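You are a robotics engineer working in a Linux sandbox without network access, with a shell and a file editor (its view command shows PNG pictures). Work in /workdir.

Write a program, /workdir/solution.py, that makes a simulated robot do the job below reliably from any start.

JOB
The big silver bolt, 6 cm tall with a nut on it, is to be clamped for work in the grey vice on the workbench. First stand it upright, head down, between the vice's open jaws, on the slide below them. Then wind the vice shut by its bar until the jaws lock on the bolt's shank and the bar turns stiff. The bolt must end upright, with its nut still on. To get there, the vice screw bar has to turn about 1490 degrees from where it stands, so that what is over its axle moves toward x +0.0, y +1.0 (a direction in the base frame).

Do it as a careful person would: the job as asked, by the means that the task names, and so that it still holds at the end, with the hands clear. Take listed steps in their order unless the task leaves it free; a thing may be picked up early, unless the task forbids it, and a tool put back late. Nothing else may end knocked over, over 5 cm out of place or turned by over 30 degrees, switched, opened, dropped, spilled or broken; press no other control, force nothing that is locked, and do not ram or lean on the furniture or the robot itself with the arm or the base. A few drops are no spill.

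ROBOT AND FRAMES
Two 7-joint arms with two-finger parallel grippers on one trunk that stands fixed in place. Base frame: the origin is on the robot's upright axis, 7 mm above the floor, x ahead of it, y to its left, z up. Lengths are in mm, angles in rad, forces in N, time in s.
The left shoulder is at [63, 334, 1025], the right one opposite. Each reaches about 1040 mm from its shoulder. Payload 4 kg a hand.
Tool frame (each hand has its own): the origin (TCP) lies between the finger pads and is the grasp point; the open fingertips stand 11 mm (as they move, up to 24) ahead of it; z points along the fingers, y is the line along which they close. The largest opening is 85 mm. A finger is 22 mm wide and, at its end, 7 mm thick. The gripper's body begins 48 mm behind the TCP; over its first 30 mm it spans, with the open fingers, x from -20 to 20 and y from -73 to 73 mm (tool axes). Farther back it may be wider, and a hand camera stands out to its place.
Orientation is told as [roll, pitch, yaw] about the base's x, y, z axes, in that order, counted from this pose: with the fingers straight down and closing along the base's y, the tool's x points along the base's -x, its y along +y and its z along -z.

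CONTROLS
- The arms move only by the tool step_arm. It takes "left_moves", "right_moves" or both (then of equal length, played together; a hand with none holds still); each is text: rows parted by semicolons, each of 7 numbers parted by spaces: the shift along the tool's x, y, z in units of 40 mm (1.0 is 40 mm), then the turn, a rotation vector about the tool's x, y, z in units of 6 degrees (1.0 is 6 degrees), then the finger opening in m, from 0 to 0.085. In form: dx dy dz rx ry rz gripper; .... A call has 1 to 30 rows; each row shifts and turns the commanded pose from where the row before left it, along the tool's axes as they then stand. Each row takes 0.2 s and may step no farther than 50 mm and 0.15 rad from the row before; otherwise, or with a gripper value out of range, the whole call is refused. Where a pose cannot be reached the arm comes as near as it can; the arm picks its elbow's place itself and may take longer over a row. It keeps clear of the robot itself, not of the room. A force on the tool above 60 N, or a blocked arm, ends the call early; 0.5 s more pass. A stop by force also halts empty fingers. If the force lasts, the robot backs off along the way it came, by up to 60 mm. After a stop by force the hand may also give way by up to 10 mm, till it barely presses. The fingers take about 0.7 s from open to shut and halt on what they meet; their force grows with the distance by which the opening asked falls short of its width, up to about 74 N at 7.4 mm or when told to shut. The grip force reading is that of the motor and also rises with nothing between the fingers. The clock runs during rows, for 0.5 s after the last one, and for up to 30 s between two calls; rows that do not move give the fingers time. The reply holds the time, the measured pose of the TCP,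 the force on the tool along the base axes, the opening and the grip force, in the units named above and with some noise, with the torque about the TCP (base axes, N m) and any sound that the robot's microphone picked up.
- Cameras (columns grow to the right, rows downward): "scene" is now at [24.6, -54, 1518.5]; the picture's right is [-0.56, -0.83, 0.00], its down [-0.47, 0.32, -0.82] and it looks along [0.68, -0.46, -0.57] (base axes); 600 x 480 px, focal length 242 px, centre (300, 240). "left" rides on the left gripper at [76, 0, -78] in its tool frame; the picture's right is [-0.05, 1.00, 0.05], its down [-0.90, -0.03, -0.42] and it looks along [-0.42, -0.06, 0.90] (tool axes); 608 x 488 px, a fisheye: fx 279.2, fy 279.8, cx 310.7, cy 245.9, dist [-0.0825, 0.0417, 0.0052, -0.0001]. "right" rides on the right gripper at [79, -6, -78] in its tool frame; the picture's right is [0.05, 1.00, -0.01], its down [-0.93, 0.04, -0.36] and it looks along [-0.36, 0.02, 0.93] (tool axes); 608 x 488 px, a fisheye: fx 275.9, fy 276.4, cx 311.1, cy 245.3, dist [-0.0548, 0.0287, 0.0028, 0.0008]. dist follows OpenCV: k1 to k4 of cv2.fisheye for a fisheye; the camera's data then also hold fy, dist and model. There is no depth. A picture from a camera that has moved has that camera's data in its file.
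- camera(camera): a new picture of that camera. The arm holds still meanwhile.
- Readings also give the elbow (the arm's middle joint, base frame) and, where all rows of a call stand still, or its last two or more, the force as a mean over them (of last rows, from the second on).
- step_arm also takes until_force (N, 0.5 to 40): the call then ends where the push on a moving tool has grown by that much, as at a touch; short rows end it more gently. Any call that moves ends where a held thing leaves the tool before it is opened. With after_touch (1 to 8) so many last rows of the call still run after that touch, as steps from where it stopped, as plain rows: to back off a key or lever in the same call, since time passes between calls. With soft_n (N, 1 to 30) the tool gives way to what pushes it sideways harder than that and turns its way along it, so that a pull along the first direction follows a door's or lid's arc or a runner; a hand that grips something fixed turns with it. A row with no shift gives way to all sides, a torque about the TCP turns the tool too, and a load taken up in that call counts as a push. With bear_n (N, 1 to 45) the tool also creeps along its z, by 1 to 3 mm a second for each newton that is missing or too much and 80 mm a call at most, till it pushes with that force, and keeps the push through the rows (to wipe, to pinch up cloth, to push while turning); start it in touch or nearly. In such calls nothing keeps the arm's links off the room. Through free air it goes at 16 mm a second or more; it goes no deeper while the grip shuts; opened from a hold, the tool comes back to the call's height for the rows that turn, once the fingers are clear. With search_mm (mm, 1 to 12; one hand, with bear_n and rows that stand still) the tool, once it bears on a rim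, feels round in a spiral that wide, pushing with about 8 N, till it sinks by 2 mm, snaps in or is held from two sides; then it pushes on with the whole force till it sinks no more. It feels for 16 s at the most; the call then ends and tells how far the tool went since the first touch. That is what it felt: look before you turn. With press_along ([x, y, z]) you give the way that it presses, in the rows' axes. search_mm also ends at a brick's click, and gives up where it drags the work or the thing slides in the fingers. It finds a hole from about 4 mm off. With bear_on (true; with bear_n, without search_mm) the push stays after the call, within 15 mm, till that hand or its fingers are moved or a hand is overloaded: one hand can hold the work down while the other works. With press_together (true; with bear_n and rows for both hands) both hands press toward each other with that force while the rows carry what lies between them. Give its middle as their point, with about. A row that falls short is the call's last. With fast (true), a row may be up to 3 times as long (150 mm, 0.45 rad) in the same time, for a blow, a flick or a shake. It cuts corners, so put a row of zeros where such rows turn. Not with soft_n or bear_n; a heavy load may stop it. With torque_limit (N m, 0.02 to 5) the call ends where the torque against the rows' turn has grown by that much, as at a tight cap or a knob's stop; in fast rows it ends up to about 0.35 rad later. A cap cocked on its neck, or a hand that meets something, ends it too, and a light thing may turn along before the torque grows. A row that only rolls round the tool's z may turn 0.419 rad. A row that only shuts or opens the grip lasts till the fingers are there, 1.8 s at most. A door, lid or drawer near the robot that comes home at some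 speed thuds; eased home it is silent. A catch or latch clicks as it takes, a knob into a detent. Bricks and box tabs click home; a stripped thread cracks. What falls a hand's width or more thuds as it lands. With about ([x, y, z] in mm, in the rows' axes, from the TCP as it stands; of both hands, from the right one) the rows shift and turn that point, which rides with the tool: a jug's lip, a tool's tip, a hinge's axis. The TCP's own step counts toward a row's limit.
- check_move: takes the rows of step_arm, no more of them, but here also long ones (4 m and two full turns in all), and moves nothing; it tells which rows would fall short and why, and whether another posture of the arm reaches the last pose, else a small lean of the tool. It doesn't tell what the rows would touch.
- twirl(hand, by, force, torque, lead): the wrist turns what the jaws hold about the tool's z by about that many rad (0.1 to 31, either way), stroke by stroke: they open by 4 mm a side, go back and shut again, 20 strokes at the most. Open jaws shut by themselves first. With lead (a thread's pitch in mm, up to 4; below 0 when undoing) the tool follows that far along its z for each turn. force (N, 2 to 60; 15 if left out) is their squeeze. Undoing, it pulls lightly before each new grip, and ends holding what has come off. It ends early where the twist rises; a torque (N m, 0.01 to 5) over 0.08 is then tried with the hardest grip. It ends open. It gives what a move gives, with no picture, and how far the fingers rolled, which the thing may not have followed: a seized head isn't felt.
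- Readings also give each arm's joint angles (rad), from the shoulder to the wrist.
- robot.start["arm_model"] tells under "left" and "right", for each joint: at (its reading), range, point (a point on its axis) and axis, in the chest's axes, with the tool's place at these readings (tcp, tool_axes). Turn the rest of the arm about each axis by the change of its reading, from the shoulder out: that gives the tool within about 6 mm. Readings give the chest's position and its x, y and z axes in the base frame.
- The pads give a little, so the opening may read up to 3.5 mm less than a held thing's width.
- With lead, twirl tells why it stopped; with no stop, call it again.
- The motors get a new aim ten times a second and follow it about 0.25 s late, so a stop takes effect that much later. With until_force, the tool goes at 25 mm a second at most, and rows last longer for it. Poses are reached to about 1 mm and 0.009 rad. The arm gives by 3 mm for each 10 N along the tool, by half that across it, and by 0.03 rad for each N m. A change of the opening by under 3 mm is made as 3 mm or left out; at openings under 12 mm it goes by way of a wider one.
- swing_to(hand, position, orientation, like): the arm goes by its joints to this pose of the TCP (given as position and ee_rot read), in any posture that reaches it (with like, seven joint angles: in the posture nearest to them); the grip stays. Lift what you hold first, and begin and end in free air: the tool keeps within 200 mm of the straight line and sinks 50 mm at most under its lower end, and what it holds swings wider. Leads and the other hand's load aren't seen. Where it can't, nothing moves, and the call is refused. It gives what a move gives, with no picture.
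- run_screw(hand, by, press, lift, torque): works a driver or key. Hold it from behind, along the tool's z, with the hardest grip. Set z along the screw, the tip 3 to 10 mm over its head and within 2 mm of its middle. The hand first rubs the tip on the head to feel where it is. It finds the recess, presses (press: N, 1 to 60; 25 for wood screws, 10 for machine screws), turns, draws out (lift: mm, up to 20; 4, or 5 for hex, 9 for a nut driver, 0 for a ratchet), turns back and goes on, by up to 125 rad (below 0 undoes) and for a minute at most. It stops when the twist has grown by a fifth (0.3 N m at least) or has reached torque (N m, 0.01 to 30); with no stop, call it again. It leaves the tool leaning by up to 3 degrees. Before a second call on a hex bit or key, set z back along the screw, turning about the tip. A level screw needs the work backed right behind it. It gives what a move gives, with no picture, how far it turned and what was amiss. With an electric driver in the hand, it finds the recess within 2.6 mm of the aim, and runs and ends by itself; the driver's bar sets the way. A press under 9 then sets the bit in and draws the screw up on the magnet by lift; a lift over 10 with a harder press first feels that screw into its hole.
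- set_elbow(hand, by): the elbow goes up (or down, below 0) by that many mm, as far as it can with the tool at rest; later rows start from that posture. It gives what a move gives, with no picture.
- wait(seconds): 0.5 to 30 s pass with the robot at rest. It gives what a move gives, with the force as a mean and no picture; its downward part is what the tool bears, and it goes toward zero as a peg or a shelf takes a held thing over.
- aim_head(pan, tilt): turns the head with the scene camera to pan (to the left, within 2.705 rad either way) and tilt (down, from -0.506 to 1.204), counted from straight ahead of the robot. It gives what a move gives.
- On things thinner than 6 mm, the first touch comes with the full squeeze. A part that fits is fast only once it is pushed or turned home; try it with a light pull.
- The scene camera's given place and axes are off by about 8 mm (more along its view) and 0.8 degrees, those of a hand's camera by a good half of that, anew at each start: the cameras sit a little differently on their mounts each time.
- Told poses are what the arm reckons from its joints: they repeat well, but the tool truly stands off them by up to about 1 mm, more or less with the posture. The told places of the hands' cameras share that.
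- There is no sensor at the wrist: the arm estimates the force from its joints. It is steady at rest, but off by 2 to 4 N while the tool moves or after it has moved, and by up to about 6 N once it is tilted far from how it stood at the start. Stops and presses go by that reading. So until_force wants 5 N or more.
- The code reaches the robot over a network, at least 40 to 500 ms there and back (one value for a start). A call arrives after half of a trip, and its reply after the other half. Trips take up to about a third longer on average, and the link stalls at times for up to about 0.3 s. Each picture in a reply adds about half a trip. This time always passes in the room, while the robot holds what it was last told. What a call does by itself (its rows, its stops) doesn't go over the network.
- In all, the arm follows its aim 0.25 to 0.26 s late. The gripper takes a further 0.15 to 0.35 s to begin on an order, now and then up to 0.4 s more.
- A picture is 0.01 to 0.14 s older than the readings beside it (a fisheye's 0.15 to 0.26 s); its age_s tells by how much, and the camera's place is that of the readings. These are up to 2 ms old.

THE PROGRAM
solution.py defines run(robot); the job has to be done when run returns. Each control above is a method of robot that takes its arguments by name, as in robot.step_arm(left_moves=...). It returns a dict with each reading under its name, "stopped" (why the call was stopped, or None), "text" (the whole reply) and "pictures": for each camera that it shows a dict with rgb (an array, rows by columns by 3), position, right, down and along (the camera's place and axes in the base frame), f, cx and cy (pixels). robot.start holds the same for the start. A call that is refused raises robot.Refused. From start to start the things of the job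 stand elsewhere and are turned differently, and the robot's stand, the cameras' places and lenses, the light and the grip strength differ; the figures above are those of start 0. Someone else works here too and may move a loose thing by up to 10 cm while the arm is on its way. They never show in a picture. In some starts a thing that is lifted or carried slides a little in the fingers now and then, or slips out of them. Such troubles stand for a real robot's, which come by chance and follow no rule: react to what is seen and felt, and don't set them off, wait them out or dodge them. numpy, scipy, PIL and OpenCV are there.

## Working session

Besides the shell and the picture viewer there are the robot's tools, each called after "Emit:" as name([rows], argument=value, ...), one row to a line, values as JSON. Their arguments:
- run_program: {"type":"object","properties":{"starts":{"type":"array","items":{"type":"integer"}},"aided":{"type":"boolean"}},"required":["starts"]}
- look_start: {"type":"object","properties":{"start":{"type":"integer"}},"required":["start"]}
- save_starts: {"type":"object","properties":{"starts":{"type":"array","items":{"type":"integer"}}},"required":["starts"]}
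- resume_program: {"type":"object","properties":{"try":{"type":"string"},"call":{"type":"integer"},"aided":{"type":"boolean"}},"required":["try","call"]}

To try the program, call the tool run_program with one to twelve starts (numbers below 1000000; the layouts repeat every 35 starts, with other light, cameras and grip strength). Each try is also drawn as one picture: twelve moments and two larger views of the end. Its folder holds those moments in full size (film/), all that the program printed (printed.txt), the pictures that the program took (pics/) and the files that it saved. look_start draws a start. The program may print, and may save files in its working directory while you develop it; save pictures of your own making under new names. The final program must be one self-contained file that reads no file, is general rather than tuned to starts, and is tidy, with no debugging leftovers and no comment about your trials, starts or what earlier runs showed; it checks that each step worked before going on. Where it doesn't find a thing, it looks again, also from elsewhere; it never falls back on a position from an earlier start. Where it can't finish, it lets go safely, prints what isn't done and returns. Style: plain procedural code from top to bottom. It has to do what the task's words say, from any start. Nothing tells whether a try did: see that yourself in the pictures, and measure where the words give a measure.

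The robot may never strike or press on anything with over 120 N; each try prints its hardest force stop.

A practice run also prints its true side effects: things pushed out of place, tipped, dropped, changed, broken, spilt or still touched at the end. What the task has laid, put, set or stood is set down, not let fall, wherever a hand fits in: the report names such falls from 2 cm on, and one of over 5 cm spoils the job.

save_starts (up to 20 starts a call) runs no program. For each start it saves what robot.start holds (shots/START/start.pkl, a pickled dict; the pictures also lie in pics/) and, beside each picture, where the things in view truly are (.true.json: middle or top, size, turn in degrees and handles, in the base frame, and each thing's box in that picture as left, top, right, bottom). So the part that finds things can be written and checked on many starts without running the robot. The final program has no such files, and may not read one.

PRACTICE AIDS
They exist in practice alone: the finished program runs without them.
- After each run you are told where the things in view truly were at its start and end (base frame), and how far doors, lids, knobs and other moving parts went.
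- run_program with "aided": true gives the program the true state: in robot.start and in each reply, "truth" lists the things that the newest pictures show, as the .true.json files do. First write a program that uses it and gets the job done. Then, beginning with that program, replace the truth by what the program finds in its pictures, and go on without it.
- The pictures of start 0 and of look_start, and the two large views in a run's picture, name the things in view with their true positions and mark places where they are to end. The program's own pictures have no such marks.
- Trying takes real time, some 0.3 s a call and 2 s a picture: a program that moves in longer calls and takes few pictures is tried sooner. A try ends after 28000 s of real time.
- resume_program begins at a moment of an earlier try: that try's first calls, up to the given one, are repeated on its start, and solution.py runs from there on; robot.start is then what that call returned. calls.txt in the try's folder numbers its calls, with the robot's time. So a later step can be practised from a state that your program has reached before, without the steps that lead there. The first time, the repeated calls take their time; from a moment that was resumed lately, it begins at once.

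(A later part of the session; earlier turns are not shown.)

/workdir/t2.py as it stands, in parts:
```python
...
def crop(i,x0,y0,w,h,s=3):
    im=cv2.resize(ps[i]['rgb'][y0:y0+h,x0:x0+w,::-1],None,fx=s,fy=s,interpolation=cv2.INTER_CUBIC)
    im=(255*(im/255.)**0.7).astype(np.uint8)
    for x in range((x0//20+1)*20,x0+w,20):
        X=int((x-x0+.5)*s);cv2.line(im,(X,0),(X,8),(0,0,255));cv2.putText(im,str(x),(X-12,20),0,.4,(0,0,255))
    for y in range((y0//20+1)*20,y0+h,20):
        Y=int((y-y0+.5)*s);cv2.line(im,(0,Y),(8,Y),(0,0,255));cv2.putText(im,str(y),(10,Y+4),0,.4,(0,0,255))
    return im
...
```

View /workdir/v/a.png

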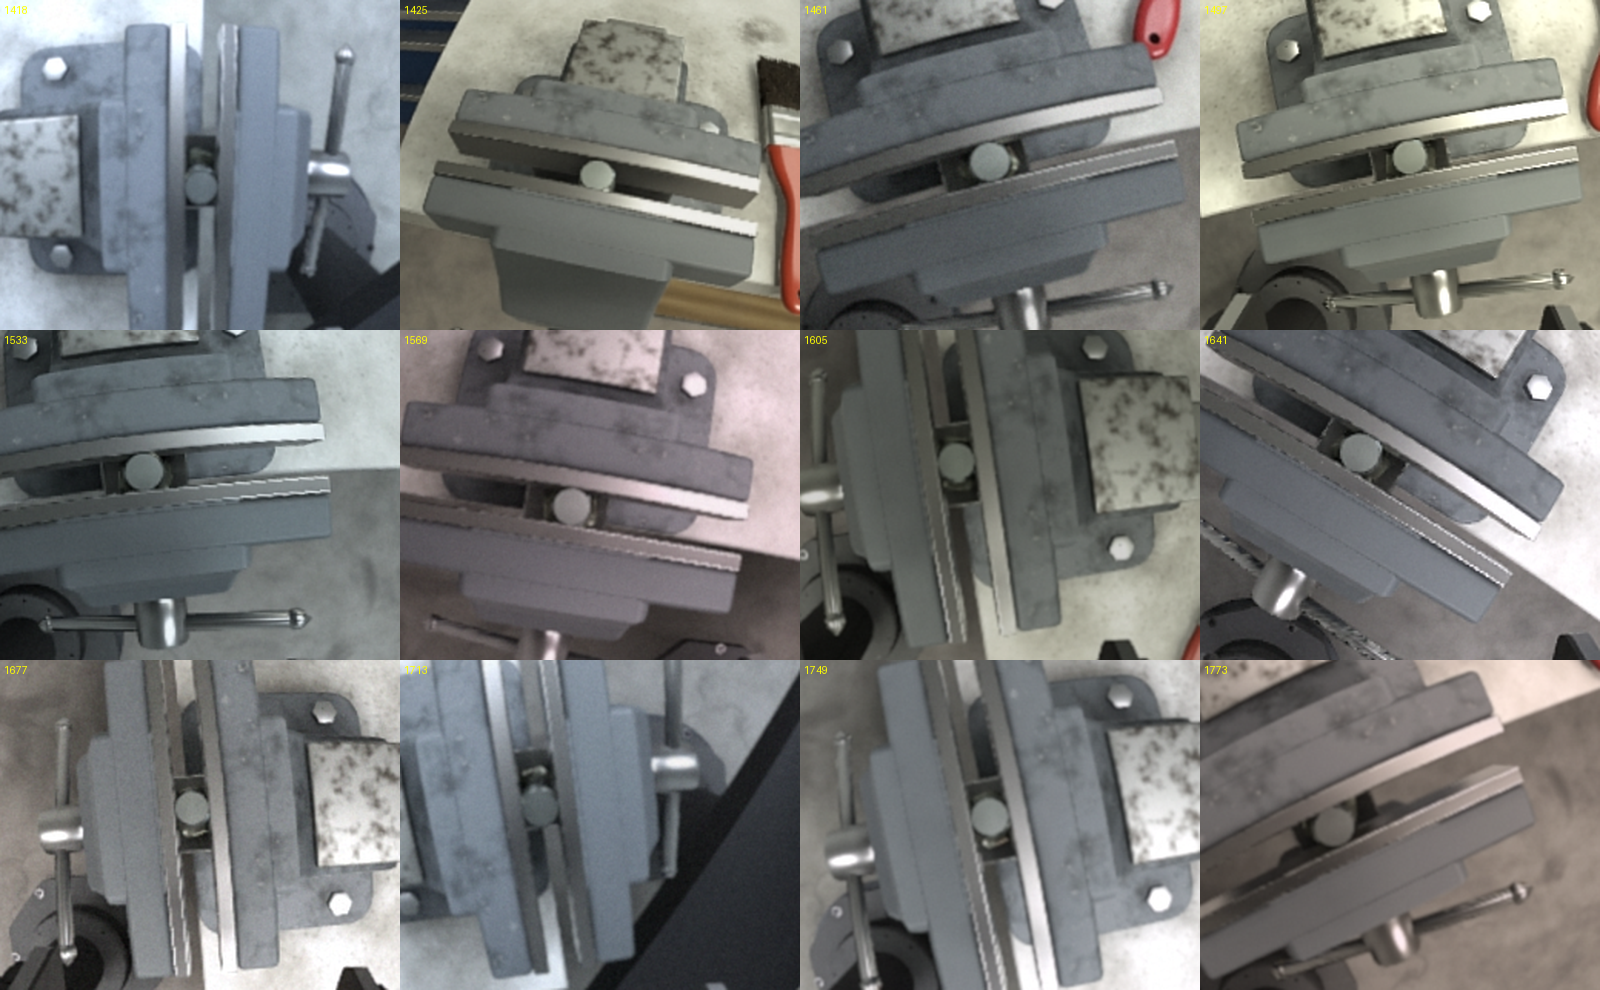

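View /workdir/runs/032_start1461/film.png

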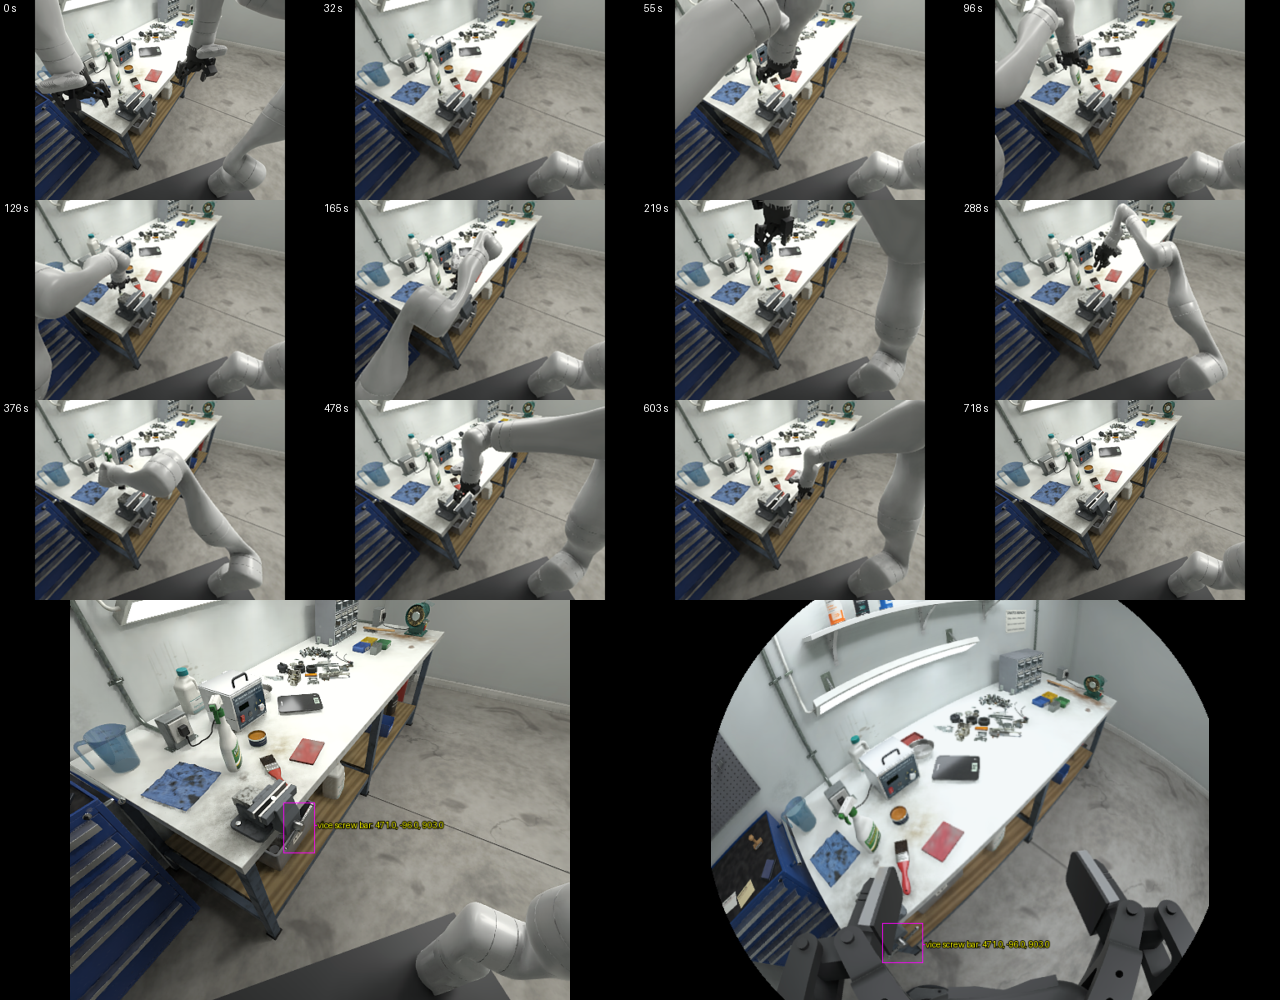

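Emit:
run_program(starts=[2100,2136,2172,2208,2244,2280,2316,2352,2388,2424,2460,2496])

```text
start 2100: the program ran to its end; ended at 426 s after 149 calls; force stops 0; side effects: none; picture: runs/033_start2100/film.png
truly, at the start (base frame, mm): axle bolt middle [705.0, -515.0, 883.0], turned 45.0 degrees; vice jaws top [520.0, -411.0, 915.0], turned -91.0 degrees; vice screw bar middle [426.0, -410.0, 899.0], turned to 2280.0 degrees (shut 0.0, open 200.0); vice jaw middle [523.0, -411.0, 915.0], slid to 38.0 (shut 0.0, open 80.0); grease brush middle [660.0, -589.0, 861.0], turned 5.0 degrees; axle nut middle [705.0, -515.0, 869.0], turned 45.0 degrees
truly, at the end (base frame, mm): axle bolt middle [531.0, -411.0, 945.0], turned 44.0 degrees; vice jaws top [520.0, -411.0, 915.0], turned -91.0 degrees; vice screw bar middle [452.0, -410.0, 899.0], turned to 702.4 degrees (shut 0.0, open 200.0)
truly, parts that move: vice screw bar turns from 0 (shut) to 200 (open) degrees: 2280 at the start, 702.4 to 2280 on the way, 702.4 at the end; vice jaw slides from 0 (shut) to 80 (open) mm: 38 at the start, 11.7 to 38 on the way, 11.7 at the end; spray bottle trigger turns from 0 (shut) to 20 (open) degrees: -0 at the start, -0 to -0 on the way, -0 at the end; cleaner power switch turns from -9 (shut) to 9 (open) degrees: -9 at the start, -9 to -9 on the way, -9 at the end; cleaner start button slides from 0 (shut) to 2 (open) mm: -0 at the start, -0 to -0 on the way, -0 at the end; cleaner timer dial turns from 0 (shut) to 180 (open) degrees: 0 at the start, 0 to 0 on the way, 0 at the end
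Done: the bolt stands clamped in the vice.

start 2136: the program ran to its end; ended at 469 s after 164 calls; force stops 0; side effects: none; picture: runs/033_start2136/film.png
truly, at the start (base frame, mm): axle bolt middle [605.0, 99.0, 895.0], turned -104.0 degrees; vice screw bar middle [388.0, -123.0, 911.0], turned to 2280.0 degrees (shut 0.0, open 200.0); ink pad middle [533.0, 606.0, 971.0], turned 8.0 degrees; pivot plate card middle [457.0, 764.0, 965.0], turned -16.0 degrees; rubber stamp middle [609.0, 741.0, 1004.0], turned 5.0 degrees; link rod card middle [333.0, 797.0, 965.0], turned -46.0 degrees; top tool cabinet drawer middle [399.0, 765.0, 877.0], slid to 0.0 (shut 0.0, open 375.0); vice jaw middle [452.0, -50.0, 927.0], slid to 38.0 (shut 0.0, open 80.0); second tool cabinet drawer middle [399.0, 765.0, 784.0], slid to 0.0 (shut 0.0, open 375.0)
truly, at the end (base frame, mm): axle bolt middle [458.0, -45.0, 957.0], turned -117.0 degrees; vice jaws top [450.0, -52.0, 927.0], turned -41.0 degrees; vice screw bar middle [405.0, -103.0, 911.0], turned to 702.5 degrees (shut 0.0, open 200.0)
truly, parts that move: vice screw bar turns from 0 (shut) to 200 (open) degrees: 2280 at the start, 702.5 to 2280 on the way, 702.5 at the end; top tool cabinet drawer slides from 0 (shut) to 375 (open) mm: 0 at the start, 0 to 0 on the way, 0 at the end; vice jaw slides from 0 (shut) to 80 (open) mm: 38 at the start, 11.7 to 38 on the way, 11.7 at the end; second tool cabinet drawer slides from 0 (shut) to 375 (open) mm: 0 at the start, 0 to 0 on the way, 0 at the end; spray bottle trigger turns from 0 (shut) to 20 (open) degrees: -0 at the start, -0 to -0 on the way, -0 at the end; cleaner power switch turns from -9 (shut) to 9 (open) degrees: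 -9 at the start, -9 to -9 on the way, -9 at the end
Done: the bolt stands clamped in the vice.

start 2172: the program ran to its end; ended at 503 s after 166 calls; force stops 0; side effects: none; picture: runs/033_start2172/film.png
truly, at the start (base frame, mm): axle bolt middle [754.0, 84.0, 884.0], turned -107.0 degrees; vice jaws top [524.0, -36.0, 916.0], turned -47.0 degrees; vice screw bar middle [455.0, -101.0, 900.0], turned to 2280.0 degrees (shut 0.0, open 200.0); vice jaw middle [526.0, -34.0, 917.0], slid to 38.0 (shut 0.0, open 80.0); axle nut middle [754.0, 84.0, 871.0], turned -107.0 degrees; shop rag middle [805.0, 265.0, 856.0], its own corners [[666.0, 247.0, 855.0], [827.0, 131.0, 857.0], [942.0, 286.0, 856.0], [789.0, 403.0, 856.0]], 100% lying open
truly, at the end (base frame, mm): axle bolt middle [531.0, -28.0, 946.0], turned -92.0 degrees; vice jaws top [524.0, -36.0, 916.0], turned -47.0 degrees; vice screw bar middle [474.0, -83.0, 900.0], turned to 702.4 degrees (shut 0.0, open 200.0)
truly, parts that move: vice screw bar turns from 0 (shut) to 200 (open) degrees: 2280 at the start, 702.4 to 2280 on the way, 702.4 at the end; vice jaw slides from 0 (shut) to 80 (open) mm: 38 at the start, 11.7 to 38 on the way, 11.7 at the end; spray bottle trigger turns from 0 (shut) to 20 (open) degrees: -0 at the start, -0 to -0 on the way, -0 at the end; cleaner power switch turns from -9 (shut) to 9 (open) degrees: -9 at the start, -9 to -9 on the way, -9 at the end; cleaner start button slides from 0 (shut) to 2 (open) mm: -0 at the start, -0 to -0 on the way, -0 at the end; cleaner timer dial turns from 0 (shut) to 180 (open) degrees: 0 at the start, 0 to 0 on the way, 0 at the end
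Done: the bolt stands clamped in the vice.

start 2208: the program ran to its end; ended at 945 s after 335 calls; force stops 0; side effects: grease brush was pushed out of place; picture: runs/033_start2208/film.png
truly, at the start (base frame, mm): axle bolt middle [629.0, 93.0, 888.0], turned -17.0 degrees; vice jaws top [333.0, -21.0, 920.0], turned -46.0 degrees; vice screw bar middle [266.0, -87.0, 904.0], turned to 2280.0 degrees (shut 0.0, open 200.0); vice jaw middle [336.0, -19.0, 920.0], slid to 38.0 (shut 0.0, open 80.0); axle nut middle [629.0, 93.0, 874.0], turned -17.0 degrees; grease brush middle [610.0, -11.0, 866.0], turned 22.0 degrees; shop rag middle [611.0, 283.0, 859.0], its own corners [[472.0, 264.0, 859.0], [634.0, 149.0, 860.0], [748.0, 305.0, 860.0], [594.0, 421.0, 859.0]], 100% lying open; scouring pad middle [676.0, -191.0, 863.0]; spray bottle trigger middle [795.0, 153.0, 1083.0], turned to -0.0 degrees (shut 0.0, open 20.0); spray bottle middle [813.0, 121.0, 993.0], turned -61.0 degrees
truly, at the end (base frame, mm): axle bolt middle [340.0, -13.0, 950.0], turned 119.0 degrees; vice screw bar middle [285.0, -69.0, 904.0], turned to 702.2 degrees (shut 0.0, open 200.0)
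truly, parts that move: vice screw bar turns from 0 (shut) to 200 (open) degrees: 2280 at the start, 702.2 to 2280 on the way, 702.2 at the end; vice jaw slides from 0 (shut) to 80 (open) mm: 38 at the start, 11.7 to 38 on the way, 11.7 at the end; spray bottle trigger turns from 0 (shut) to 20 (open) degrees: -0 at the start, -0 to -0 on the way, -0 at the end; cleaner power switch turns from -9 (shut) to 9 (open) degrees: -9 at the start, -9 to -9 on the way, -9 at the end; cleaner start button slides from 0 (shut) to 2 (open) mm: -0 at the start, -0 to -0 on the way, -0 at the end; cleaner lid turns from 0 (shut) to 105 (open) degrees: -0 at the start, -0 to -0 on the way, -0 at the end; cleaner timer dial turns from 0 (shut) to 180 (open) degrees: 0 at the start, 0 to 0 on the way, 0 at the end
The bolt slipped out of the fingers.
The bolt lies on its side and has to be stood up first.
The bolt slipped out of the fingers.
The bolt lies on its side and has to be stood up first.
The bolt lies on its side and has to be stood up first.
The bolt lies on its side and has to be stood up first.
Done: the bolt stands clamped in the vice.

start 2244: the program ran to its end; ended at 412 s after 139 calls; force stops 0; side effects: none; picture: runs/033_start2244/film.png
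truly, at the start (base frame, mm): axle bolt middle [541.0, -123.0, 882.0], turned -122.0 degrees; vice screw bar middle [401.0, 80.0, 898.0], turned to 2280.0 degrees (shut 0.0, open 200.0); axle nut middle [541.0, -123.0, 869.0], turned -122.0 degrees; vice jaw middle [498.0, 76.0, 915.0], slid to 38.0 (shut 0.0, open 80.0); scouring pad middle [610.0, -289.0, 857.0]; grease brush middle [705.0, -114.0, 861.0], turned 2.0 degrees; grease tin middle [782.0, -256.0, 872.0], turned -130.0 degrees
truly, at the end (base frame, mm): axle bolt middle [506.0, 75.0, 944.0], turned -137.0 degrees; vice screw bar middle [427.0, 79.0, 898.0], turned to 702.6 degrees (shut 0.0, open 200.0)
truly, parts that move: vice screw bar turns from 0 (shut) to 200 (open) degrees: 2280 at the start, 702.6 to 2280 on the way, 702.6 at the end; vice jaw slides from 0 (shut) to 80 (open) mm: 38 at the start, 11.7 to 38 on the way, 11.7 at the end; spray bottle trigger turns from 0 (shut) to 20 (open) degrees: -0 at the start, -0 to -0 on the way, -0 at the end; parts scale tare button slides from 0 (shut) to 2 (open) mm: -0 at the start, -0 to -0 on the way, -0 at the end; cleaner power switch turns from -9 (shut) to 9 (open) degrees: -9 at the start, -9 to -9 on the way, -9 at the end; cleaner start button slides from 0 (shut) to 2 (open) mm: -0 at the start, -0 to -0 on the way, -0 at the end; cleaner timer dial turns from 0 (shut) to 180 (open) degrees: 0 at the start, 0 to 0 on the way, 0 at the end
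Done: the bolt stands clamped in the vice.

start 2280: the program ran to its end; ended at 388 s after 141 calls; force stops 0; side effects: none; picture: runs/033_start2280/film.png
truly, at the start (base frame, mm): axle bolt middle [821.0, -123.0, 886.0], turned -78.0 degrees; vice jaws top [744.0, 102.0, 918.0], turned -132.0 degrees; vice screw bar middle [675.0, 165.0, 902.0], turned to 2280.0 degrees (shut 0.0, open 200.0); parts scale tare button middle [504.0, -614.0, 875.0], slid to -0.0 (shut 0.0, open 2.0); parts scale middle [598.0, -656.0, 865.0], turned -147.0 degrees; cleaner timer dial middle [755.0, -545.0, 919.0], turned to 0.0 degrees (shut 0.0, open 180.0); stepped clamp middle [447.0, -882.0, 862.0], turned -10.0 degrees; channel bracket middle [561.0, -884.0, 874.0], turned 62.0 degrees; rusty stud hook middle [363.0, -911.0, 867.0], turned -163.0 degrees; tall panel bracket middle [549.0, -927.0, 874.0], turned -175.0 degrees; slide clip middle [441.0, -935.0, 861.0], turned 172.0 degrees; cleaner start button middle [807.0, -505.0, 914.0], slid to -0.0 (shut 0.0, open 2.0); cleaner lid middle [865.0, -577.0, 1031.0], turned to -0.0 degrees (shut 0.0, open 105.0); steel parts dish middle [762.0, -782.0, 877.0], turned -132.0 degrees; vice jaw middle [746.0, 100.0, 918.0], slid to 38.0 (shut 0.0, open 80.0); grease tin middle [756.0, -392.0, 876.0], turned -136.0 degrees
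truly, at the end (base frame, mm): axle bolt middle [753.0, 94.0, 948.0], turned -87.0 degrees; vice screw bar middle [694.0, 147.0, 902.0], turned to 702.7 degrees (shut 0.0, open 200.0)
truly, parts that move: vice screw bar turns from 0 (shut) to 200 (open) degrees: 2280 at the start, 702.7 to 2280 on the way, 702.7 at the end; parts scale tare button slides from 0 (shut) to 2 (open) mm: -0 at the start, -0 to -0 on the way, -0 at the end; cleaner timer dial turns from 0 (shut) to 180 (open) degrees: 0 at the start, 0 to 0 on the way, 0 at the end; cleaner start button slides from 0 (shut) to 2 (open) mm: -0 at the start, -0 to -0 on the way, -0 at the end; cleaner lid turns from 0 (shut) to 105 (open) degrees: -0 at the start, -0 to -0 on the way, -0 at the end; vice jaw slides from 0 (shut) to 80 (open) mm: 38 at the start, 11.7 to 38 on the way, 11.7 at the end; spray bottle trigger turns from 0 (shut) to 20 (open) degrees: -0 at the start, -0 to -0 on the way, -0 at the end; cleaner power switch turns from -9 (shut) to 9 (open) degrees: -9 at the start, -9 to -9 on the way, -9 at the end
Done: the bolt stands clamped in the vice.

start 2316: the program ran to its end; ended at 484 s after 178 calls; force stops 0; side effects: none; picture: runs/033_start2316/film.png
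truly, at the start (base frame, mm): axle bolt middle [620.0, -130.0, 892.0], turned -136.0 degrees; vice screw bar middle [605.0, 103.0, 908.0], turned to 2280.0 degrees (shut 0.0, open 200.0); axle nut middle [620.0, -130.0, 879.0], turned -136.0 degrees; scouring pad middle [552.0, -318.0, 867.0]; vice jaw middle [681.0, 42.0, 925.0], slid to 38.0 (shut 0.0, open 80.0)
truly, at the end (base frame, mm): axle bolt middle [688.0, 38.0, 954.0], turned -144.0 degrees; vice screw bar middle [626.0, 86.0, 908.0], turned to 703.1 degrees (shut 0.0, open 200.0)
truly, parts that move: vice screw bar turns from 0 (shut) to 200 (open) degrees: 2280 at the start, 703.1 to 2280 on the way, 703.1 at the end; vice jaw slides from 0 (shut) to 80 (open) mm: 38 at the start, 11.7 to 38 on the way, 11.7 at the end; spray bottle trigger turns from 0 (shut) to 20 (open) degrees: -0 at the start, -0 to -0 on the way, -0 at the end; cleaner power switch turns from -9 (shut) to 9 (open) degrees: -9 at the start, -9 to -9 on the way, -9 at the end; cleaner start button slides from 0 (shut) to 2 (open) mm: -0 at the start, -0 to -0 on the way, -0 at the end; cleaner timer dial turns from 0 (shut) to 180 (open) degrees: 0 at the start, 0 to 0 on the way, 0 at the end; cleaner lid turns from 0 (shut) to 105 (open) degrees: -0 at the start, -0 to -0 on the way, -0 at the end
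Done: the bolt stands clamped in the vice.

start 2352: the program ran to its end; ended at 479 s after 177 calls; force stops 0; side effects: none; picture: runs/033_start2352/film.png
truly, at the start (base frame, mm): axle bolt middle [919.0, -4.0, 890.0], turned -84.0 degrees; vice screw bar middle [588.0, -116.0, 906.0], turned to 2280.0 degrees (shut 0.0, open 200.0); vice jaw middle [662.0, -53.0, 922.0], slid to 38.0 (shut 0.0, open 80.0)
truly, at the end (base frame, mm): axle bolt middle [668.0, -47.0, 952.0], turned -65.0 degrees; vice jaws top [660.0, -55.0, 922.0], turned -50.0 degrees; vice screw bar middle [608.0, -99.0, 906.0], turned to 703.4 degrees (shut 0.0, open 200.0)
truly, parts that move: vice screw bar turns from 0 (shut) to 200 (open) degrees: 2280 at the start, 703.4 to 2280 on the way, 703.4 at the end; vice jaw slides from 0 (shut) to 80 (open) mm: 38 at the start, 11.7 to 38 on the way, 11.7 at the end; spray bottle trigger turns from 0 (shut) to 20 (open) degrees: -0 at the start, -0 to -0 on the way, -0 at the end; cleaner power switch turns from -9 (shut) to 9 (open) degrees: -9 at the start, -9 to -9 on the way, -9 at the end; cleaner start button slides from 0 (shut) to 2 (open) mm: -0 at the start, -0 to -0 on the way, -0 at the end; cleaner timer dial turns from 0 (shut) to 180 (open) degrees: 0 at the start, 0 to 0 on the way, 0 at the end
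Done: the bolt stands clamped in the vice.

start 2388: the program ran to its end; ended at 395 s after 141 calls; force stops 0; side effects: none; picture: runs/033_start2388/film.png
truly, at the start (base frame, mm): axle bolt middle [765.0, -20.0, 886.0], turned 177.0 degrees; vice screw bar middle [455.0, 15.0, 902.0], turned to 2280.0 degrees (shut 0.0, open 200.0); vice jaw middle [553.0, 14.0, 919.0], slid to 38.0 (shut 0.0, open 80.0); scouring pad middle [676.0, -347.0, 861.0]
truly, at the end (base frame, mm): axle bolt middle [561.0, 14.0, 948.0], turned -165.0 degrees; vice screw bar middle [482.0, 14.0, 902.0], turned to 702.9 degrees (shut 0.0, open 200.0)
truly, parts that move: vice screw bar turns from 0 (shut) to 200 (open) degrees: 2280 at the start, 702.9 to 2280 on the way, 702.9 at the end; vice jaw slides from 0 (shut) to 80 (open) mm: 38 at the start, 11.7 to 38 on the way, 11.7 at the end; spray bottle trigger turns from 0 (shut) to 20 (open) degrees: -0 at the start, -0 to -0 on the way, -0 at the end; cleaner power switch turns from -9 (shut) to 9 (open) degrees: -9 at the start, -9 to -9 on the way, -9 at the end; cleaner start button slides from 0 (shut) to 2 (open) mm: -0 at the start, -0 to -0 on the way, -0 at the end
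Done: the bolt stands clamped in the vice.

start 2424: the program ran to its end; ended at 495 s after 182 calls; force stops 0; side effects: none; picture: runs/033_start2424/film.png
truly, at the start (base frame, mm): axle bolt middle [842.0, -202.0, 892.0], turned 156.0 degrees; vice screw bar middle [707.0, 110.0, 908.0], turned to 2280.0 degrees (shut 0.0, open 200.0); parts scale tare button middle [417.0, -607.0, 881.0], slid to -0.0 (shut 0.0, open 2.0); parts scale middle [498.0, -670.0, 871.0], turned -160.0 degrees; cleaner timer dial middle [684.0, -605.0, 925.0], turned to 0.0 degrees (shut 0.0, open 180.0); stepped clamp middle [331.0, -894.0, 868.0], turned -19.0 degrees; scouring pad middle [570.0, -291.0, 867.0]; rusty stud hook middle [243.0, -910.0, 873.0], turned -171.0 degrees
truly, at the end (base frame, mm): axle bolt middle [773.0, 28.0, 954.0], turned 144.0 degrees; vice screw bar middle [724.0, 89.0, 908.0], turned to 702.3 degrees (shut 0.0, open 200.0)
truly, parts that move: vice screw bar turns from 0 (shut) to 200 (open) degrees: 2280 at the start, 702.3 to 2280 on the way, 702.3 at the end; parts scale tare button slides from 0 (shut) to 2 (open) mm: -0 at the start, -0 to -0 on the way, -0 at the end; cleaner timer dial turns from 0 (shut) to 180 (open) degrees: 0 at the start, 0 to 0 on the way, 0 at the end; vice jaw slides from 0 (shut) to 80 (open) mm: 38 at the start, 11.7 to 38 on the way, 11.7 at the end; spray bottle trigger turns from 0 (shut) to 20 (open) degrees: -0 at the start, -0 to -0 on the way, -0 at the end; cleaner power switch turns from -9 (shut) to 9 (open) degrees: -9 at the start, -9 to -9 on the way, -9 at the end; cleaner start button slides from 0 (shut) to 2 (open) mm: -0 at the start, -0 to -0 on the way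, -0 at the end; cleaner lid turns from 0 (shut) to 105 (open) degrees: -0 at the start, -0 to -0 on the way, -0 at the end
Done: the bolt stands clamped in the vice.

start 2460: the program ran to its end; ended at 584 s after 219 calls; force stops 0; side effects: none; picture: runs/033_start2460/film.png
truly, at the start (base frame, mm): axle bolt middle [863.0, -489.0, 883.0], turned 71.0 degrees; vice screw bar middle [465.0, -373.0, 899.0], turned to 2280.0 degrees (shut 0.0, open 200.0); vice jaw middle [562.0, -367.0, 915.0], slid to 38.0 (shut 0.0, open 80.0); scouring pad middle [710.0, -718.0, 858.0]
truly, at the end (base frame, mm): axle bolt middle [570.0, -366.0, 945.0], turned 49.0 degrees; vice jaws top [559.0, -367.0, 915.0], turned -86.0 degrees; vice screw bar middle [491.0, -371.0, 899.0], turned to 702.4 degrees (shut 0.0, open 200.0)
truly, parts that move: vice screw bar turns from 0 (shut) to 200 (open) degrees: 2280 at the start, 702.4 to 2280 on the way, 702.4 at the end; vice jaw slides from 0 (shut) to 80 (open) mm: 38 at the start, 11.7 to 38 on the way, 11.7 at the end; spray bottle trigger turns from 0 (shut) to 20 (open) degrees: -0 at the start, -0 to -0 on the way, -0 at the end; cleaner power switch turns from -9 (shut) to 9 (open) degrees: -9 at the start, -9 to -9 on the way, -9 at the end; cleaner start button slides from 0 (shut) to 2 (open) mm: -0 at the start, -0 to -0 on the way, -0 at the end; cleaner timer dial turns from 0 (shut) to 180 (open) degrees: 0 at the start, 0 to 0 on the way, 0 at the end; cleaner lid turns from 0 (shut) to 105 (open) degrees: -0 at the start, -0 to -0 on the way, -0 at the end
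The bolt slipped out of the fingers.
The bolt lies on its side and has to be stood up first.
The bolt lies on its side and has to be stood up first.
Done: the bolt stands clamped in the vice.

start 2496: the program ran to its end; ended at 422 s after 139 calls; force stops 0; side effects: none; picture: runs/033_start2496/film.png
truly, at the start (base frame, mm): axle bolt middle [784.0, -428.0, 885.0], turned 121.0 degrees; vice screw bar middle [473.0, -410.0, 902.0], turned to 2280.0 degrees (shut 0.0, open 200.0); vice jaw middle [569.0, -398.0, 918.0], slid to 38.0 (shut 0.0, open 80.0); axle nut middle [784.0, -428.0, 872.0], turned 121.0 degrees
truly, at the end (base frame, mm): axle bolt middle [578.0, -398.0, 947.0], turned 112.0 degrees; vice jaws top [567.0, -398.0, 918.0], turned -83.0 degrees; vice screw bar middle [499.0, -407.0, 902.0], turned to 702.2 degrees (shut 0.0, open 200.0)
truly, parts that move: vice screw bar turns from 0 (shut) to 200 (open) degrees: 2280 at the start, 702.2 to 2280 on the way, 702.2 at the end; vice jaw slides from 0 (shut) to 80 (open) mm: 38 at the start, 11.7 to 38 on the way, 11.7 at the end; spray bottle trigger turns from 0 (shut) to 20 (open) degrees: -0 at the start, -0 to -0 on the way, -0 at the end; cleaner power switch turns from -9 (shut) to 9 (open) degrees: -9 at the start, -9 to -9 on the way, -9 at the end; cleaner start button slides from 0 (shut) to 2 (open) mm: -0 at the start, -0 to -0 on the way, -0 at the end
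Done: the bolt stands clamped in the vice.
```

Emit:
run_program(starts=[2532,2568,2604,2640,2676,2712,2784,2820,2856,2892,2964])

```text
start 2532: the program ran to its end; ended at 526 s after 177 calls; force stops 0; side effects: none; picture: runs/034_start2532/film.png
truly, at the start (base frame, mm): axle bolt middle [665.0, -110.0, 886.0], turned 168.0 degrees; vice jaws top [679.0, 57.0, 918.0], turned -135.0 degrees; vice screw bar middle [613.0, 124.0, 902.0], turned to 2280.0 degrees (shut 0.0, open 200.0); parts scale middle [450.0, -667.0, 865.0], turned -83.0 degrees; parts scale tare button middle [371.0, -732.0, 875.0], slid to -0.0 (shut 0.0, open 2.0); cleaner timer dial middle [661.0, -589.0, 919.0], turned to 0.0 degrees (shut 0.0, open 180.0); scouring pad middle [516.0, -288.0, 861.0]; vice jaw middle [681.0, 55.0, 919.0], slid to 38.0 (shut 0.0, open 80.0); cleaner start button middle [715.0, -551.0, 914.0], slid to -0.0 (shut 0.0, open 2.0); grease tin middle [704.0, -439.0, 876.0], turned -140.0 degrees; stepped clamp middle [339.0, -912.0, 862.0], turned -13.0 degrees; cleaner lid middle [769.0, -626.0, 1032.0], turned to -0.0 degrees (shut 0.0, open 105.0); cleaner power switch middle [750.0, -514.0, 916.0], turned to -9.0 degrees (shut -9.0, open 9.0)
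truly, at the end (base frame, mm): axle bolt middle [687.0, 50.0, 948.0], turned 150.0 degrees; vice jaws top [679.0, 57.0, 918.0], turned -135.0 degrees; vice screw bar middle [631.0, 105.0, 902.0], turned to 702.6 degrees (shut 0.0, open 200.0)
truly, parts that move: vice screw bar turns from 0 (shut) to 200 (open) degrees: 2280 at the start, 702.6 to 2280 on the way, 702.6 at the end; parts scale tare button slides from 0 (shut) to 2 (open) mm: -0 at the start, -0 to -0 on the way, -0 at the end; cleaner timer dial turns from 0 (shut) to 180 (open) degrees: 0 at the start, 0 to 0 on the way, 0 at the end; vice jaw slides from 0 (shut) to 80 (open) mm: 38 at the start, 11.7 to 38 on the way, 11.7 at the end; cleaner start button slides from 0 (shut) to 2 (open) mm: -0 at the start, -0 to -0 on the way, -0 at the end; cleaner lid turns from 0 (shut) to 105 (open) degrees: -0 at the start, -0 to -0 on the way, -0 at the end; cleaner power switch turns from -9 (shut) to 9 (open) degrees: -9 at the start, -9 to -9 on the way, -9 at the end; spray bottle trigger turns from 0 (shut) to 20 (open) degrees: -0 at the start, -0 to -0 on the way, -0 at the end
Done: the bolt stands clamped in the vice.

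start 2568: the program ran to its end; ended at 382 s after 140 calls; force stops 0; side effects: none; picture: runs/034_start2568/film.png
truly, at the start (base frame, mm): axle bolt middle [595.0, -234.0, 894.0], turned 23.0 degrees; vice jaws top [542.0, 0.0, 926.0], turned -137.0 degrees; vice screw bar middle [478.0, 69.0, 910.0], turned to 2280.0 degrees (shut 0.0, open 200.0); grease brush middle [449.0, -238.0, 872.0], turned -43.0 degrees; vice jaw middle [544.0, -2.0, 926.0], slid to 38.0 (shut 0.0, open 80.0); axle nut middle [595.0, -234.0, 881.0], turned 23.0 degrees; scouring pad middle [367.0, -340.0, 869.0]; spray bottle trigger middle [655.0, -398.0, 1089.0], turned to -0.0 degrees (shut 0.0, open 20.0); spray bottle middle [635.0, -429.0, 999.0], turned -123.0 degrees; grease tin middle [463.0, -480.0, 884.0], turned -168.0 degrees
truly, at the end (base frame, mm): axle bolt middle [550.0, -8.0, 956.0], turned -2.0 degrees; vice screw bar middle [496.0, 50.0, 910.0], turned to 702.7 degrees (shut 0.0, open 200.0)
truly, parts that move: vice screw bar turns from 0 (shut) to 200 (open) degrees: 2280 at the start, 702.7 to 2280 on the way, 702.7 at the end; vice jaw slides from 0 (shut) to 80 (open) mm: 38 at the start, 11.7 to 38 on the way, 11.7 at the end; spray bottle trigger turns from 0 (shut) to 20 (open) degrees: -0 at the start, -0 to -0 on the way, -0 at the end; cleaner power switch turns from -9 (shut) to 9 (open) degrees: -9 at the start, -9 to -9 on the way, -9 at the end; cleaner start button slides from 0 (shut) to 2 (open) mm: -0 at the start, -0 to -0 on the way, -0 at the end; cleaner timer dial turns from 0 (shut) to 180 (open) degrees: 0 at the start, 0 to 0 on the way, 0 at the end; cleaner lid turns from 0 (shut) to 105 (open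) degrees: -0 at the start, -0 to -0 on the way, -0 at the end
Done: the bolt stands clamped in the vice.

start 2604: the program ran to its end; ended at 466 s after 169 calls; force stops 0; side effects: none; picture: runs/034_start2604/film.png
truly, at the start (base frame, mm): axle bolt middle [511.0, 639.0, 895.0], turned -172.0 degrees; vice jaws top [420.0, 412.0, 927.0], turned -5.0 degrees; vice screw bar middle [412.0, 318.0, 911.0], turned to 2280.0 degrees (shut 0.0, open 200.0); vice jaw middle [421.0, 415.0, 927.0], slid to 38.0 (shut 0.0, open 80.0); axle nut middle [511.0, 639.0, 881.0], turned -172.0 degrees; grease brush middle [648.0, 660.0, 873.0], turned 90.0 degrees
truly, at the end (base frame, mm): axle bolt middle [423.0, 423.0, 957.0], turned -170.0 degrees; vice jaws top [420.0, 412.0, 927.0], turned -5.0 degrees; vice screw bar middle [415.0, 344.0, 911.0], turned to 701.6 degrees (shut 0.0, open 200.0)
truly, parts that move: vice screw bar turns from 0 (shut) to 200 (open) degrees: 2280 at the start, 701.6 to 2280 on the way, 701.6 at the end; vice jaw slides from 0 (shut) to 80 (open) mm: 38 at the start, 11.7 to 38 on the way, 11.7 at the end; spray bottle trigger turns from 0 (shut) to 20 (open) degrees: -0 at the start, -0 to -0 on the way, -0 at the end; cleaner power switch turns from -9 (shut) to 9 (open) degrees: -9 at the start, -9 to -9 on the way, -9 at the end; cleaner start button slides from 0 (shut) to 2 (open) mm: -0 at the start, -0 to -0 on the way, -0 at the end
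The bolt slipped out of the fingers.
Done: the bolt stands clamped in the vice.

start 2640: the program ran to its end; ended at 420 s after 138 calls; force stops 0; side effects: none; picture: runs/034_start2640/film.png
truly, at the start (base frame, mm): axle bolt middle [868.0, 17.0, 896.0], turned 36.0 degrees; vice screw bar middle [478.0, 129.0, 912.0], turned to 2280.0 degrees (shut 0.0, open 200.0); vice jaw middle [574.0, 140.0, 928.0], slid to 38.0 (shut 0.0, open 80.0)
truly, at the end (base frame, mm): axle bolt middle [582.0, 141.0, 958.0], turned 51.0 degrees; vice screw bar middle [504.0, 132.0, 912.0], turned to 702.3 degrees (shut 0.0, open 200.0)
truly, parts that move: vice screw bar turns from 0 (shut) to 200 (open) degrees: 2280 at the start, 702.3 to 2280 on the way, 702.3 at the end; vice jaw slides from 0 (shut) to 80 (open) mm: 38 at the start, 11.7 to 38 on the way, 11.7 at the end; spray bottle trigger turns from 0 (shut) to 20 (open) degrees: -0 at the start, -0 to -0 on the way, -0 at the end; cleaner power switch turns from -9 (shut) to 9 (open) degrees: -9 at the start, -9 to -9 on the way, -9 at the end; cleaner start button slides from 0 (shut) to 2 (open) mm: -0 at the start, -0 to -0 on the way, -0 at the end; cleaner timer dial turns from 0 (shut) to 180 (open) degrees: 0 at the start, 0 to 0 on the way, 0 at the end; cleaner lid turns from 0 (shut) to 105 (open) degrees: -0 at the start, -0 to -0 on the way, -0 at the end
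Done: the bolt stands clamped in the vice.

start 2676: the program ran to its end; ended at 389 s after 141 calls; force stops 0; side effects: none; picture: runs/034_start2676/film.png
truly, at the start (base frame, mm): axle bolt middle [509.0, -177.0, 890.0], turned 10.0 degrees; vice jaws top [524.0, -19.0, 922.0], turned -137.0 degrees; vice screw bar middle [460.0, 50.0, 906.0], turned to 2280.0 degrees (shut 0.0, open 200.0); axle nut middle [509.0, -177.0, 876.0], turned 10.0 degrees; vice jaw middle [526.0, -21.0, 922.0], slid to 38.0 (shut 0.0, open 80.0); scouring pad middle [348.0, -358.0, 865.0]; grease brush middle [549.0, -387.0, 868.0], turned -32.0 degrees; grease tin middle [547.0, -498.0, 880.0], turned -179.0 degrees
truly, at the end (base frame, mm): axle bolt middle [531.0, -27.0, 952.0], turned 28.0 degrees; vice jaws top [524.0, -19.0, 922.0], turned -137.0 degrees; vice screw bar middle [478.0, 31.0, 906.0], turned to 702.5 degrees (shut 0.0, open 200.0)
truly, parts that move: vice screw bar turns from 0 (shut) to 200 (open) degrees: 2280 at the start, 702.5 to 2280 on the way, 702.5 at the end; vice jaw slides from 0 (shut) to 80 (open) mm: 38 at the start, 11.7 to 38 on the way, 11.7 at the end; spray bottle trigger turns from 0 (shut) to 20 (open) degrees: -0 at the start, -0 to -0 on the way, -0 at the end; cleaner power switch turns from -9 (shut) to 9 (open) degrees: -9 at the start, -9 to -9 on the way, -9 at the end; cleaner start button slides from 0 (shut) to 2 (open) mm: -0 at the start, -0 to -0 on the way, -0 at the end; cleaner timer dial turns from 0 (shut) to 180 (open) degrees: 0 at the start, 0 to 0 on the way, 0 at the end; cleaner lid turns from 0 (shut) to 105 (open) degrees: -0 at the start, -0 to -0 on the way, -0 at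 the end; parts scale tare button slides from 0 (shut) to 2 (open) mm: -0 at the start, -0 to -0 on the way, -0 at the end
Done: the bolt stands clamped in the vice.

start 2712: the program ran to its end; ended at 411 s after 138 calls; force stops 0; side effects: none; picture: runs/034_start2712/film.png
truly, at the start (base frame, mm): axle bolt middle [771.0, -3.0, 900.0], turned 155.0 degrees; vice screw bar middle [620.0, 147.0, 916.0], turned to 2280.0 degrees (shut 0.0, open 200.0); vice jaw middle [718.0, 146.0, 932.0], slid to 38.0 (shut 0.0, open 80.0)
truly, at the end (base frame, mm): axle bolt middle [726.0, 143.0, 962.0], turned 134.0 degrees; vice jaws top [715.0, 146.0, 932.0], turned -91.0 degrees; vice screw bar middle [647.0, 147.0, 916.0], turned to 702.7 degrees (shut 0.0, open 200.0)
truly, parts that move: vice screw bar turns from 0 (shut) to 200 (open) degrees: 2280 at the start, 702.7 to 2280 on the way, 702.7 at the end; vice jaw slides from 0 (shut) to 80 (open) mm: 38 at the start, 11.7 to 38 on the way, 11.7 at the end; spray bottle trigger turns from 0 (shut) to 20 (open) degrees: -0 at the start, -0 to -0 on the way, -0 at the end; cleaner power switch turns from -9 (shut) to 9 (open) degrees: -9 at the start, -9 to -9 on the way, -9 at the end; cleaner start button slides from 0 (shut) to 2 (open) mm: -0 at the start, -0 to -0 on the way, -0 at the end; cleaner timer dial turns from 0 (shut) to 180 (open) degrees: 0 at the start, 0 to 0 on the way, 0 at the end
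Done: the bolt stands clamped in the vice.

start 2784: the program ran to its end; ended at 415 s after 141 calls; force stops 0; side effects: none; picture: runs/034_start2784/film.png
truly, at the start (base frame, mm): axle bolt middle [629.0, 140.0, 881.0], turned -29.0 degrees; vice jaws top [432.0, 41.0, 913.0], turned -44.0 degrees; vice screw bar middle [367.0, -26.0, 897.0], turned to 2280.0 degrees (shut 0.0, open 200.0); vice jaw middle [434.0, 43.0, 913.0], slid to 38.0 (shut 0.0, open 80.0); axle nut middle [629.0, 140.0, 867.0], turned -29.0 degrees; scouring pad middle [780.0, -118.0, 856.0]; grease brush middle [735.0, 46.0, 859.0], turned 33.0 degrees
truly, at the end (base frame, mm): axle bolt middle [440.0, 50.0, 943.0], turned -29.0 degrees; vice screw bar middle [385.0, -7.0, 897.0], turned to 702.7 degrees (shut 0.0, open 200.0)
truly, parts that move: vice screw bar turns from 0 (shut) to 200 (open) degrees: 2280 at the start, 702.7 to 2280 on the way, 702.7 at the end; vice jaw slides from 0 (shut) to 80 (open) mm: 38 at the start, 11.7 to 38 on the way, 11.7 at the end; spray bottle trigger turns from 0 (shut) to 20 (open) degrees: -0 at the start, -0 to -0 on the way, -0 at the end; cleaner power switch turns from -9 (shut) to 9 (open) degrees: -9 at the start, -9 to -9 on the way, -9 at the end; cleaner start button slides from 0 (shut) to 2 (open) mm: -0 at the start, -0 to -0 on the way, -0 at the end
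Done: the bolt stands clamped in the vice.

start 2820: the program ran to its end; ended at 430 s after 140 calls; force stops 0; side effects: none; picture: runs/034_start2820/film.png
truly, at the start (base frame, mm): axle bolt middle [497.0, -199.0, 884.0], turned -98.0 degrees; vice jaws top [410.0, -62.0, 916.0], turned -131.0 degrees; vice screw bar middle [339.0, 0.0, 900.0], turned to 2280.0 degrees (shut 0.0, open 200.0); spray bottle trigger middle [485.0, -389.0, 1079.0], turned to -0.0 degrees (shut 0.0, open 20.0); vice jaw middle [412.0, -64.0, 917.0], slid to 38.0 (shut 0.0, open 80.0); axle nut middle [497.0, -199.0, 871.0], turned -98.0 degrees; grease brush middle [337.0, -276.0, 862.0], turned -48.0 degrees; spray bottle middle [482.0, -425.0, 989.0], turned -95.0 degrees; scouring pad middle [268.0, -418.0, 859.0]; grease tin middle [423.0, -539.0, 874.0], turned -142.0 degrees
truly, at the end (base frame, mm): vice screw bar middle [359.0, -17.0, 900.0], turned to 702.2 degrees (shut 0.0, open 200.0)
truly, parts that move: vice screw bar turns from 0 (shut) to 200 (open) degrees: 2280 at the start, 702.2 to 2280 on the way, 702.2 at the end; spray bottle trigger turns from 0 (shut) to 20 (open) degrees: -0 at the start, -0 to -0 on the way, -0 at the end; vice jaw slides from 0 (shut) to 80 (open) mm: 38 at the start, 11.7 to 38 on the way, 11.7 at the end; cleaner power switch turns from -9 (shut) to 9 (open) degrees: -9 at the start, -9 to -9 on the way, -9 at the end
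Done: the bolt stands clamped in the vice.

start 2856: the program ran to its end; ended at 423 s after 138 calls; force stops 0; side effects: none; picture: runs/034_start2856/film.png
truly, at the start (base frame, mm): axle bolt middle [613.0, -550.0, 883.0], turned 88.0 degrees; vice jaws top [506.0, -423.0, 915.0], turned -86.0 degrees; vice screw bar middle [412.0, -430.0, 899.0], turned to 2280.0 degrees (shut 0.0, open 200.0); vice jaw middle [509.0, -423.0, 915.0], slid to 38.0 (shut 0.0, open 80.0); axle nut middle [613.0, -550.0, 870.0], turned 88.0 degrees
truly, at the end (base frame, mm): axle bolt middle [517.0, -423.0, 945.0], turned 79.0 degrees; vice jaws top [506.0, -423.0, 915.0], turned -86.0 degrees; vice screw bar middle [438.0, -428.0, 899.0], turned to 701.9 degrees (shut 0.0, open 200.0)
truly, parts that move: vice screw bar turns from 0 (shut) to 200 (open) degrees: 2280 at the start, 701.9 to 2280 on the way, 701.9 at the end; vice jaw slides from 0 (shut) to 80 (open) mm: 38 at the start, 11.7 to 38 on the way, 11.7 at the end; spray bottle trigger turns from 0 (shut) to 20 (open) degrees: -0 at the start, -0 to -0 on the way, -0 at the end; cleaner power switch turns from -9 (shut) to 9 (open) degrees: -9 at the start, -9 to -9 on the way, -9 at the end; cleaner start button slides from 0 (shut) to 2 (open) mm: -0 at the start, -0 to -0 on the way, -0 at the end
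Done: the bolt stands clamped in the vice.

start 2892: the program ran to its end; ended at 461 s after 141 calls; force stops 0; side effects: none; picture: runs/034_start2892/film.png
truly, at the start (base frame, mm): axle bolt middle [641.0, -582.0, 885.0], turned -10.0 degrees; vice screw bar middle [368.0, -443.0, 901.0], turned to 2280.0 degrees (shut 0.0, open 200.0); vice jaw middle [465.0, -447.0, 917.0], slid to 38.0 (shut 0.0, open 80.0)
truly, at the end (base frame, mm): axle bolt middle [473.0, -448.0, 947.0], turned -17.0 degrees; vice jaws top [462.0, -447.0, 917.0], turned -92.0 degrees; vice screw bar middle [394.0, -444.0, 901.0], turned to 701.7 degrees (shut 0.0, open 200.0)
truly, parts that move: vice screw bar turns from 0 (shut) to 200 (open) degrees: 2280 at the start, 701.7 to 2280 on the way, 701.7 at the end; vice jaw slides from 0 (shut) to 80 (open) mm: 38 at the start, 11.7 to 38 on the way, 11.7 at the end; spray bottle trigger turns from 0 (shut) to 20 (open) degrees: -0 at the start, -0 to -0 on the way, -0 at the end; cleaner power switch turns from -9 (shut) to 9 (open) degrees: -9 at the start, -9 to -9 on the way, -9 at the end; cleaner start button slides from 0 (shut) to 2 (open) mm: -0 at the start, -0 to -0 on the way, -0 at the end; cleaner timer dial turns from 0 (shut) to 180 (open) degrees: 0 at the start, 0 to 0 on the way, 0 at the end
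Done: the bolt stands clamped in the vice.

start 2964: the program ran to its end; ended at 444 s after 139 calls; force stops 0; side effects: none; picture: runs/034_start2964/film.png
truly, at the start (base frame, mm): axle bolt middle [852.0, -65.0, 881.0], turned -41.0 degrees; vice screw bar middle [535.0, 61.0, 897.0], turned to 2280.0 degrees (shut 0.0, open 200.0); vice jaw middle [631.0, 50.0, 913.0], slid to 38.0 (shut 0.0, open 80.0); scouring pad middle [716.0, -321.0, 856.0]
truly, at the end (base frame, mm): axle bolt middle [639.0, 50.0, 943.0], turned -21.0 degrees; vice screw bar middle [561.0, 58.0, 897.0], turned to 702.6 degrees (shut 0.0, open 200.0)
truly, parts that move: vice screw bar turns from 0 (shut) to 200 (open) degrees: 2280 at the start, 702.6 to 2280 on the way, 702.6 at the end; vice jaw slides from 0 (shut) to 80 (open) mm: 38 at the start, 11.7 to 38 on the way, 11.7 at the end; spray bottle trigger turns from 0 (shut) to 20 (open) degrees: -0 at the start, -0 to -0 on the way, -0 at the end; cleaner power switch turns from -9 (shut) to 9 (open) degrees: -9 at the start, -9 to -9 on the way, -9 at the end; cleaner start button slides from 0 (shut) to 2 (open) mm: -0 at the start, -0 to -0 on the way, -0 at the end; cleaner timer dial turns from 0 (shut) to 180 (open) degrees: 0 at the start, 0 to 0 on the way, 0 at the end
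Done: the bolt stands clamped in the vice.
```

```bash
cd /workdir && cat pm.py; python - <<'E'
import glob,re
from PIL import Image,ImageDraw
runs=sorted(glob.glob('runs/033_start*'))+sorted(glob.glob('runs/034_start*'))
W=Image.new('RGB',(6*280,4*232))
for i,r in enumerate(runs):
    p=sorted(glob.glob(r+'/pics/*.png'))[-2]
    im=Image.open(p).convert('RGB').crop((210,110,430,292)).resize((280,232),Image.LANCZOS)
    ImageDraw.Draw(im).text((4,4),r[-4:],fill=(255,255,0))
    W.paste(im,(i%6*280,i//6*232))
W.save('v/b.png')
E
ls runs/033_start2208/pics/*.png | wc -l; python pm.py runs/033_start2208
```

```text
import glob,cv2,numpy as np,sys
ims=[]
for d in sys.argv[1:]:
    F=sorted(glob.glob(f'runs/{d}/pics/*.png')+glob.glob(f'runs/{d}/pics/*.jpg'))
    for k in range(10,len(F)-12,3):
        im=cv2.resize(cv2.imread(F[k])[150:350,205:405],(125,125),interpolation=cv2.INTER_AREA); cv2.putText(im,f'{d[-3:]} {k}',(3,12),0,.4,(0,0,255),1); ims.append(im)
while len(ims)%10: ims.append(ims[0]*0)
cv2.imwrite('v/a.png',np.vstack([np.hstack(ims[i:i+10]) for i in range(0,len(ims),10)]))
73Traceback (most recent call last):
  File "/workdir/pm.py", line 8, in <module>
    cv2.imwrite('v/a.png',np.vstack([np.hstack(ims[i:i+10]) for i in range(0,len(ims),10)]))
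                          ~~~~~~~~~^^^^^^^^^^^^^^^^^^^^^^^^^^^^^^^^^^^^^^^^^^^^^^^^^^^^^^^^
    return _nx.concatenate(arrs, 0, dtype=dtype, casting=casting)
           ~~~~~~~~~~~~~~~^^^^^^^^^^^^^^^^^^^^^^^^^^^^^^^^^^^^^^^
ValueError: need at least one array to concatenate
```

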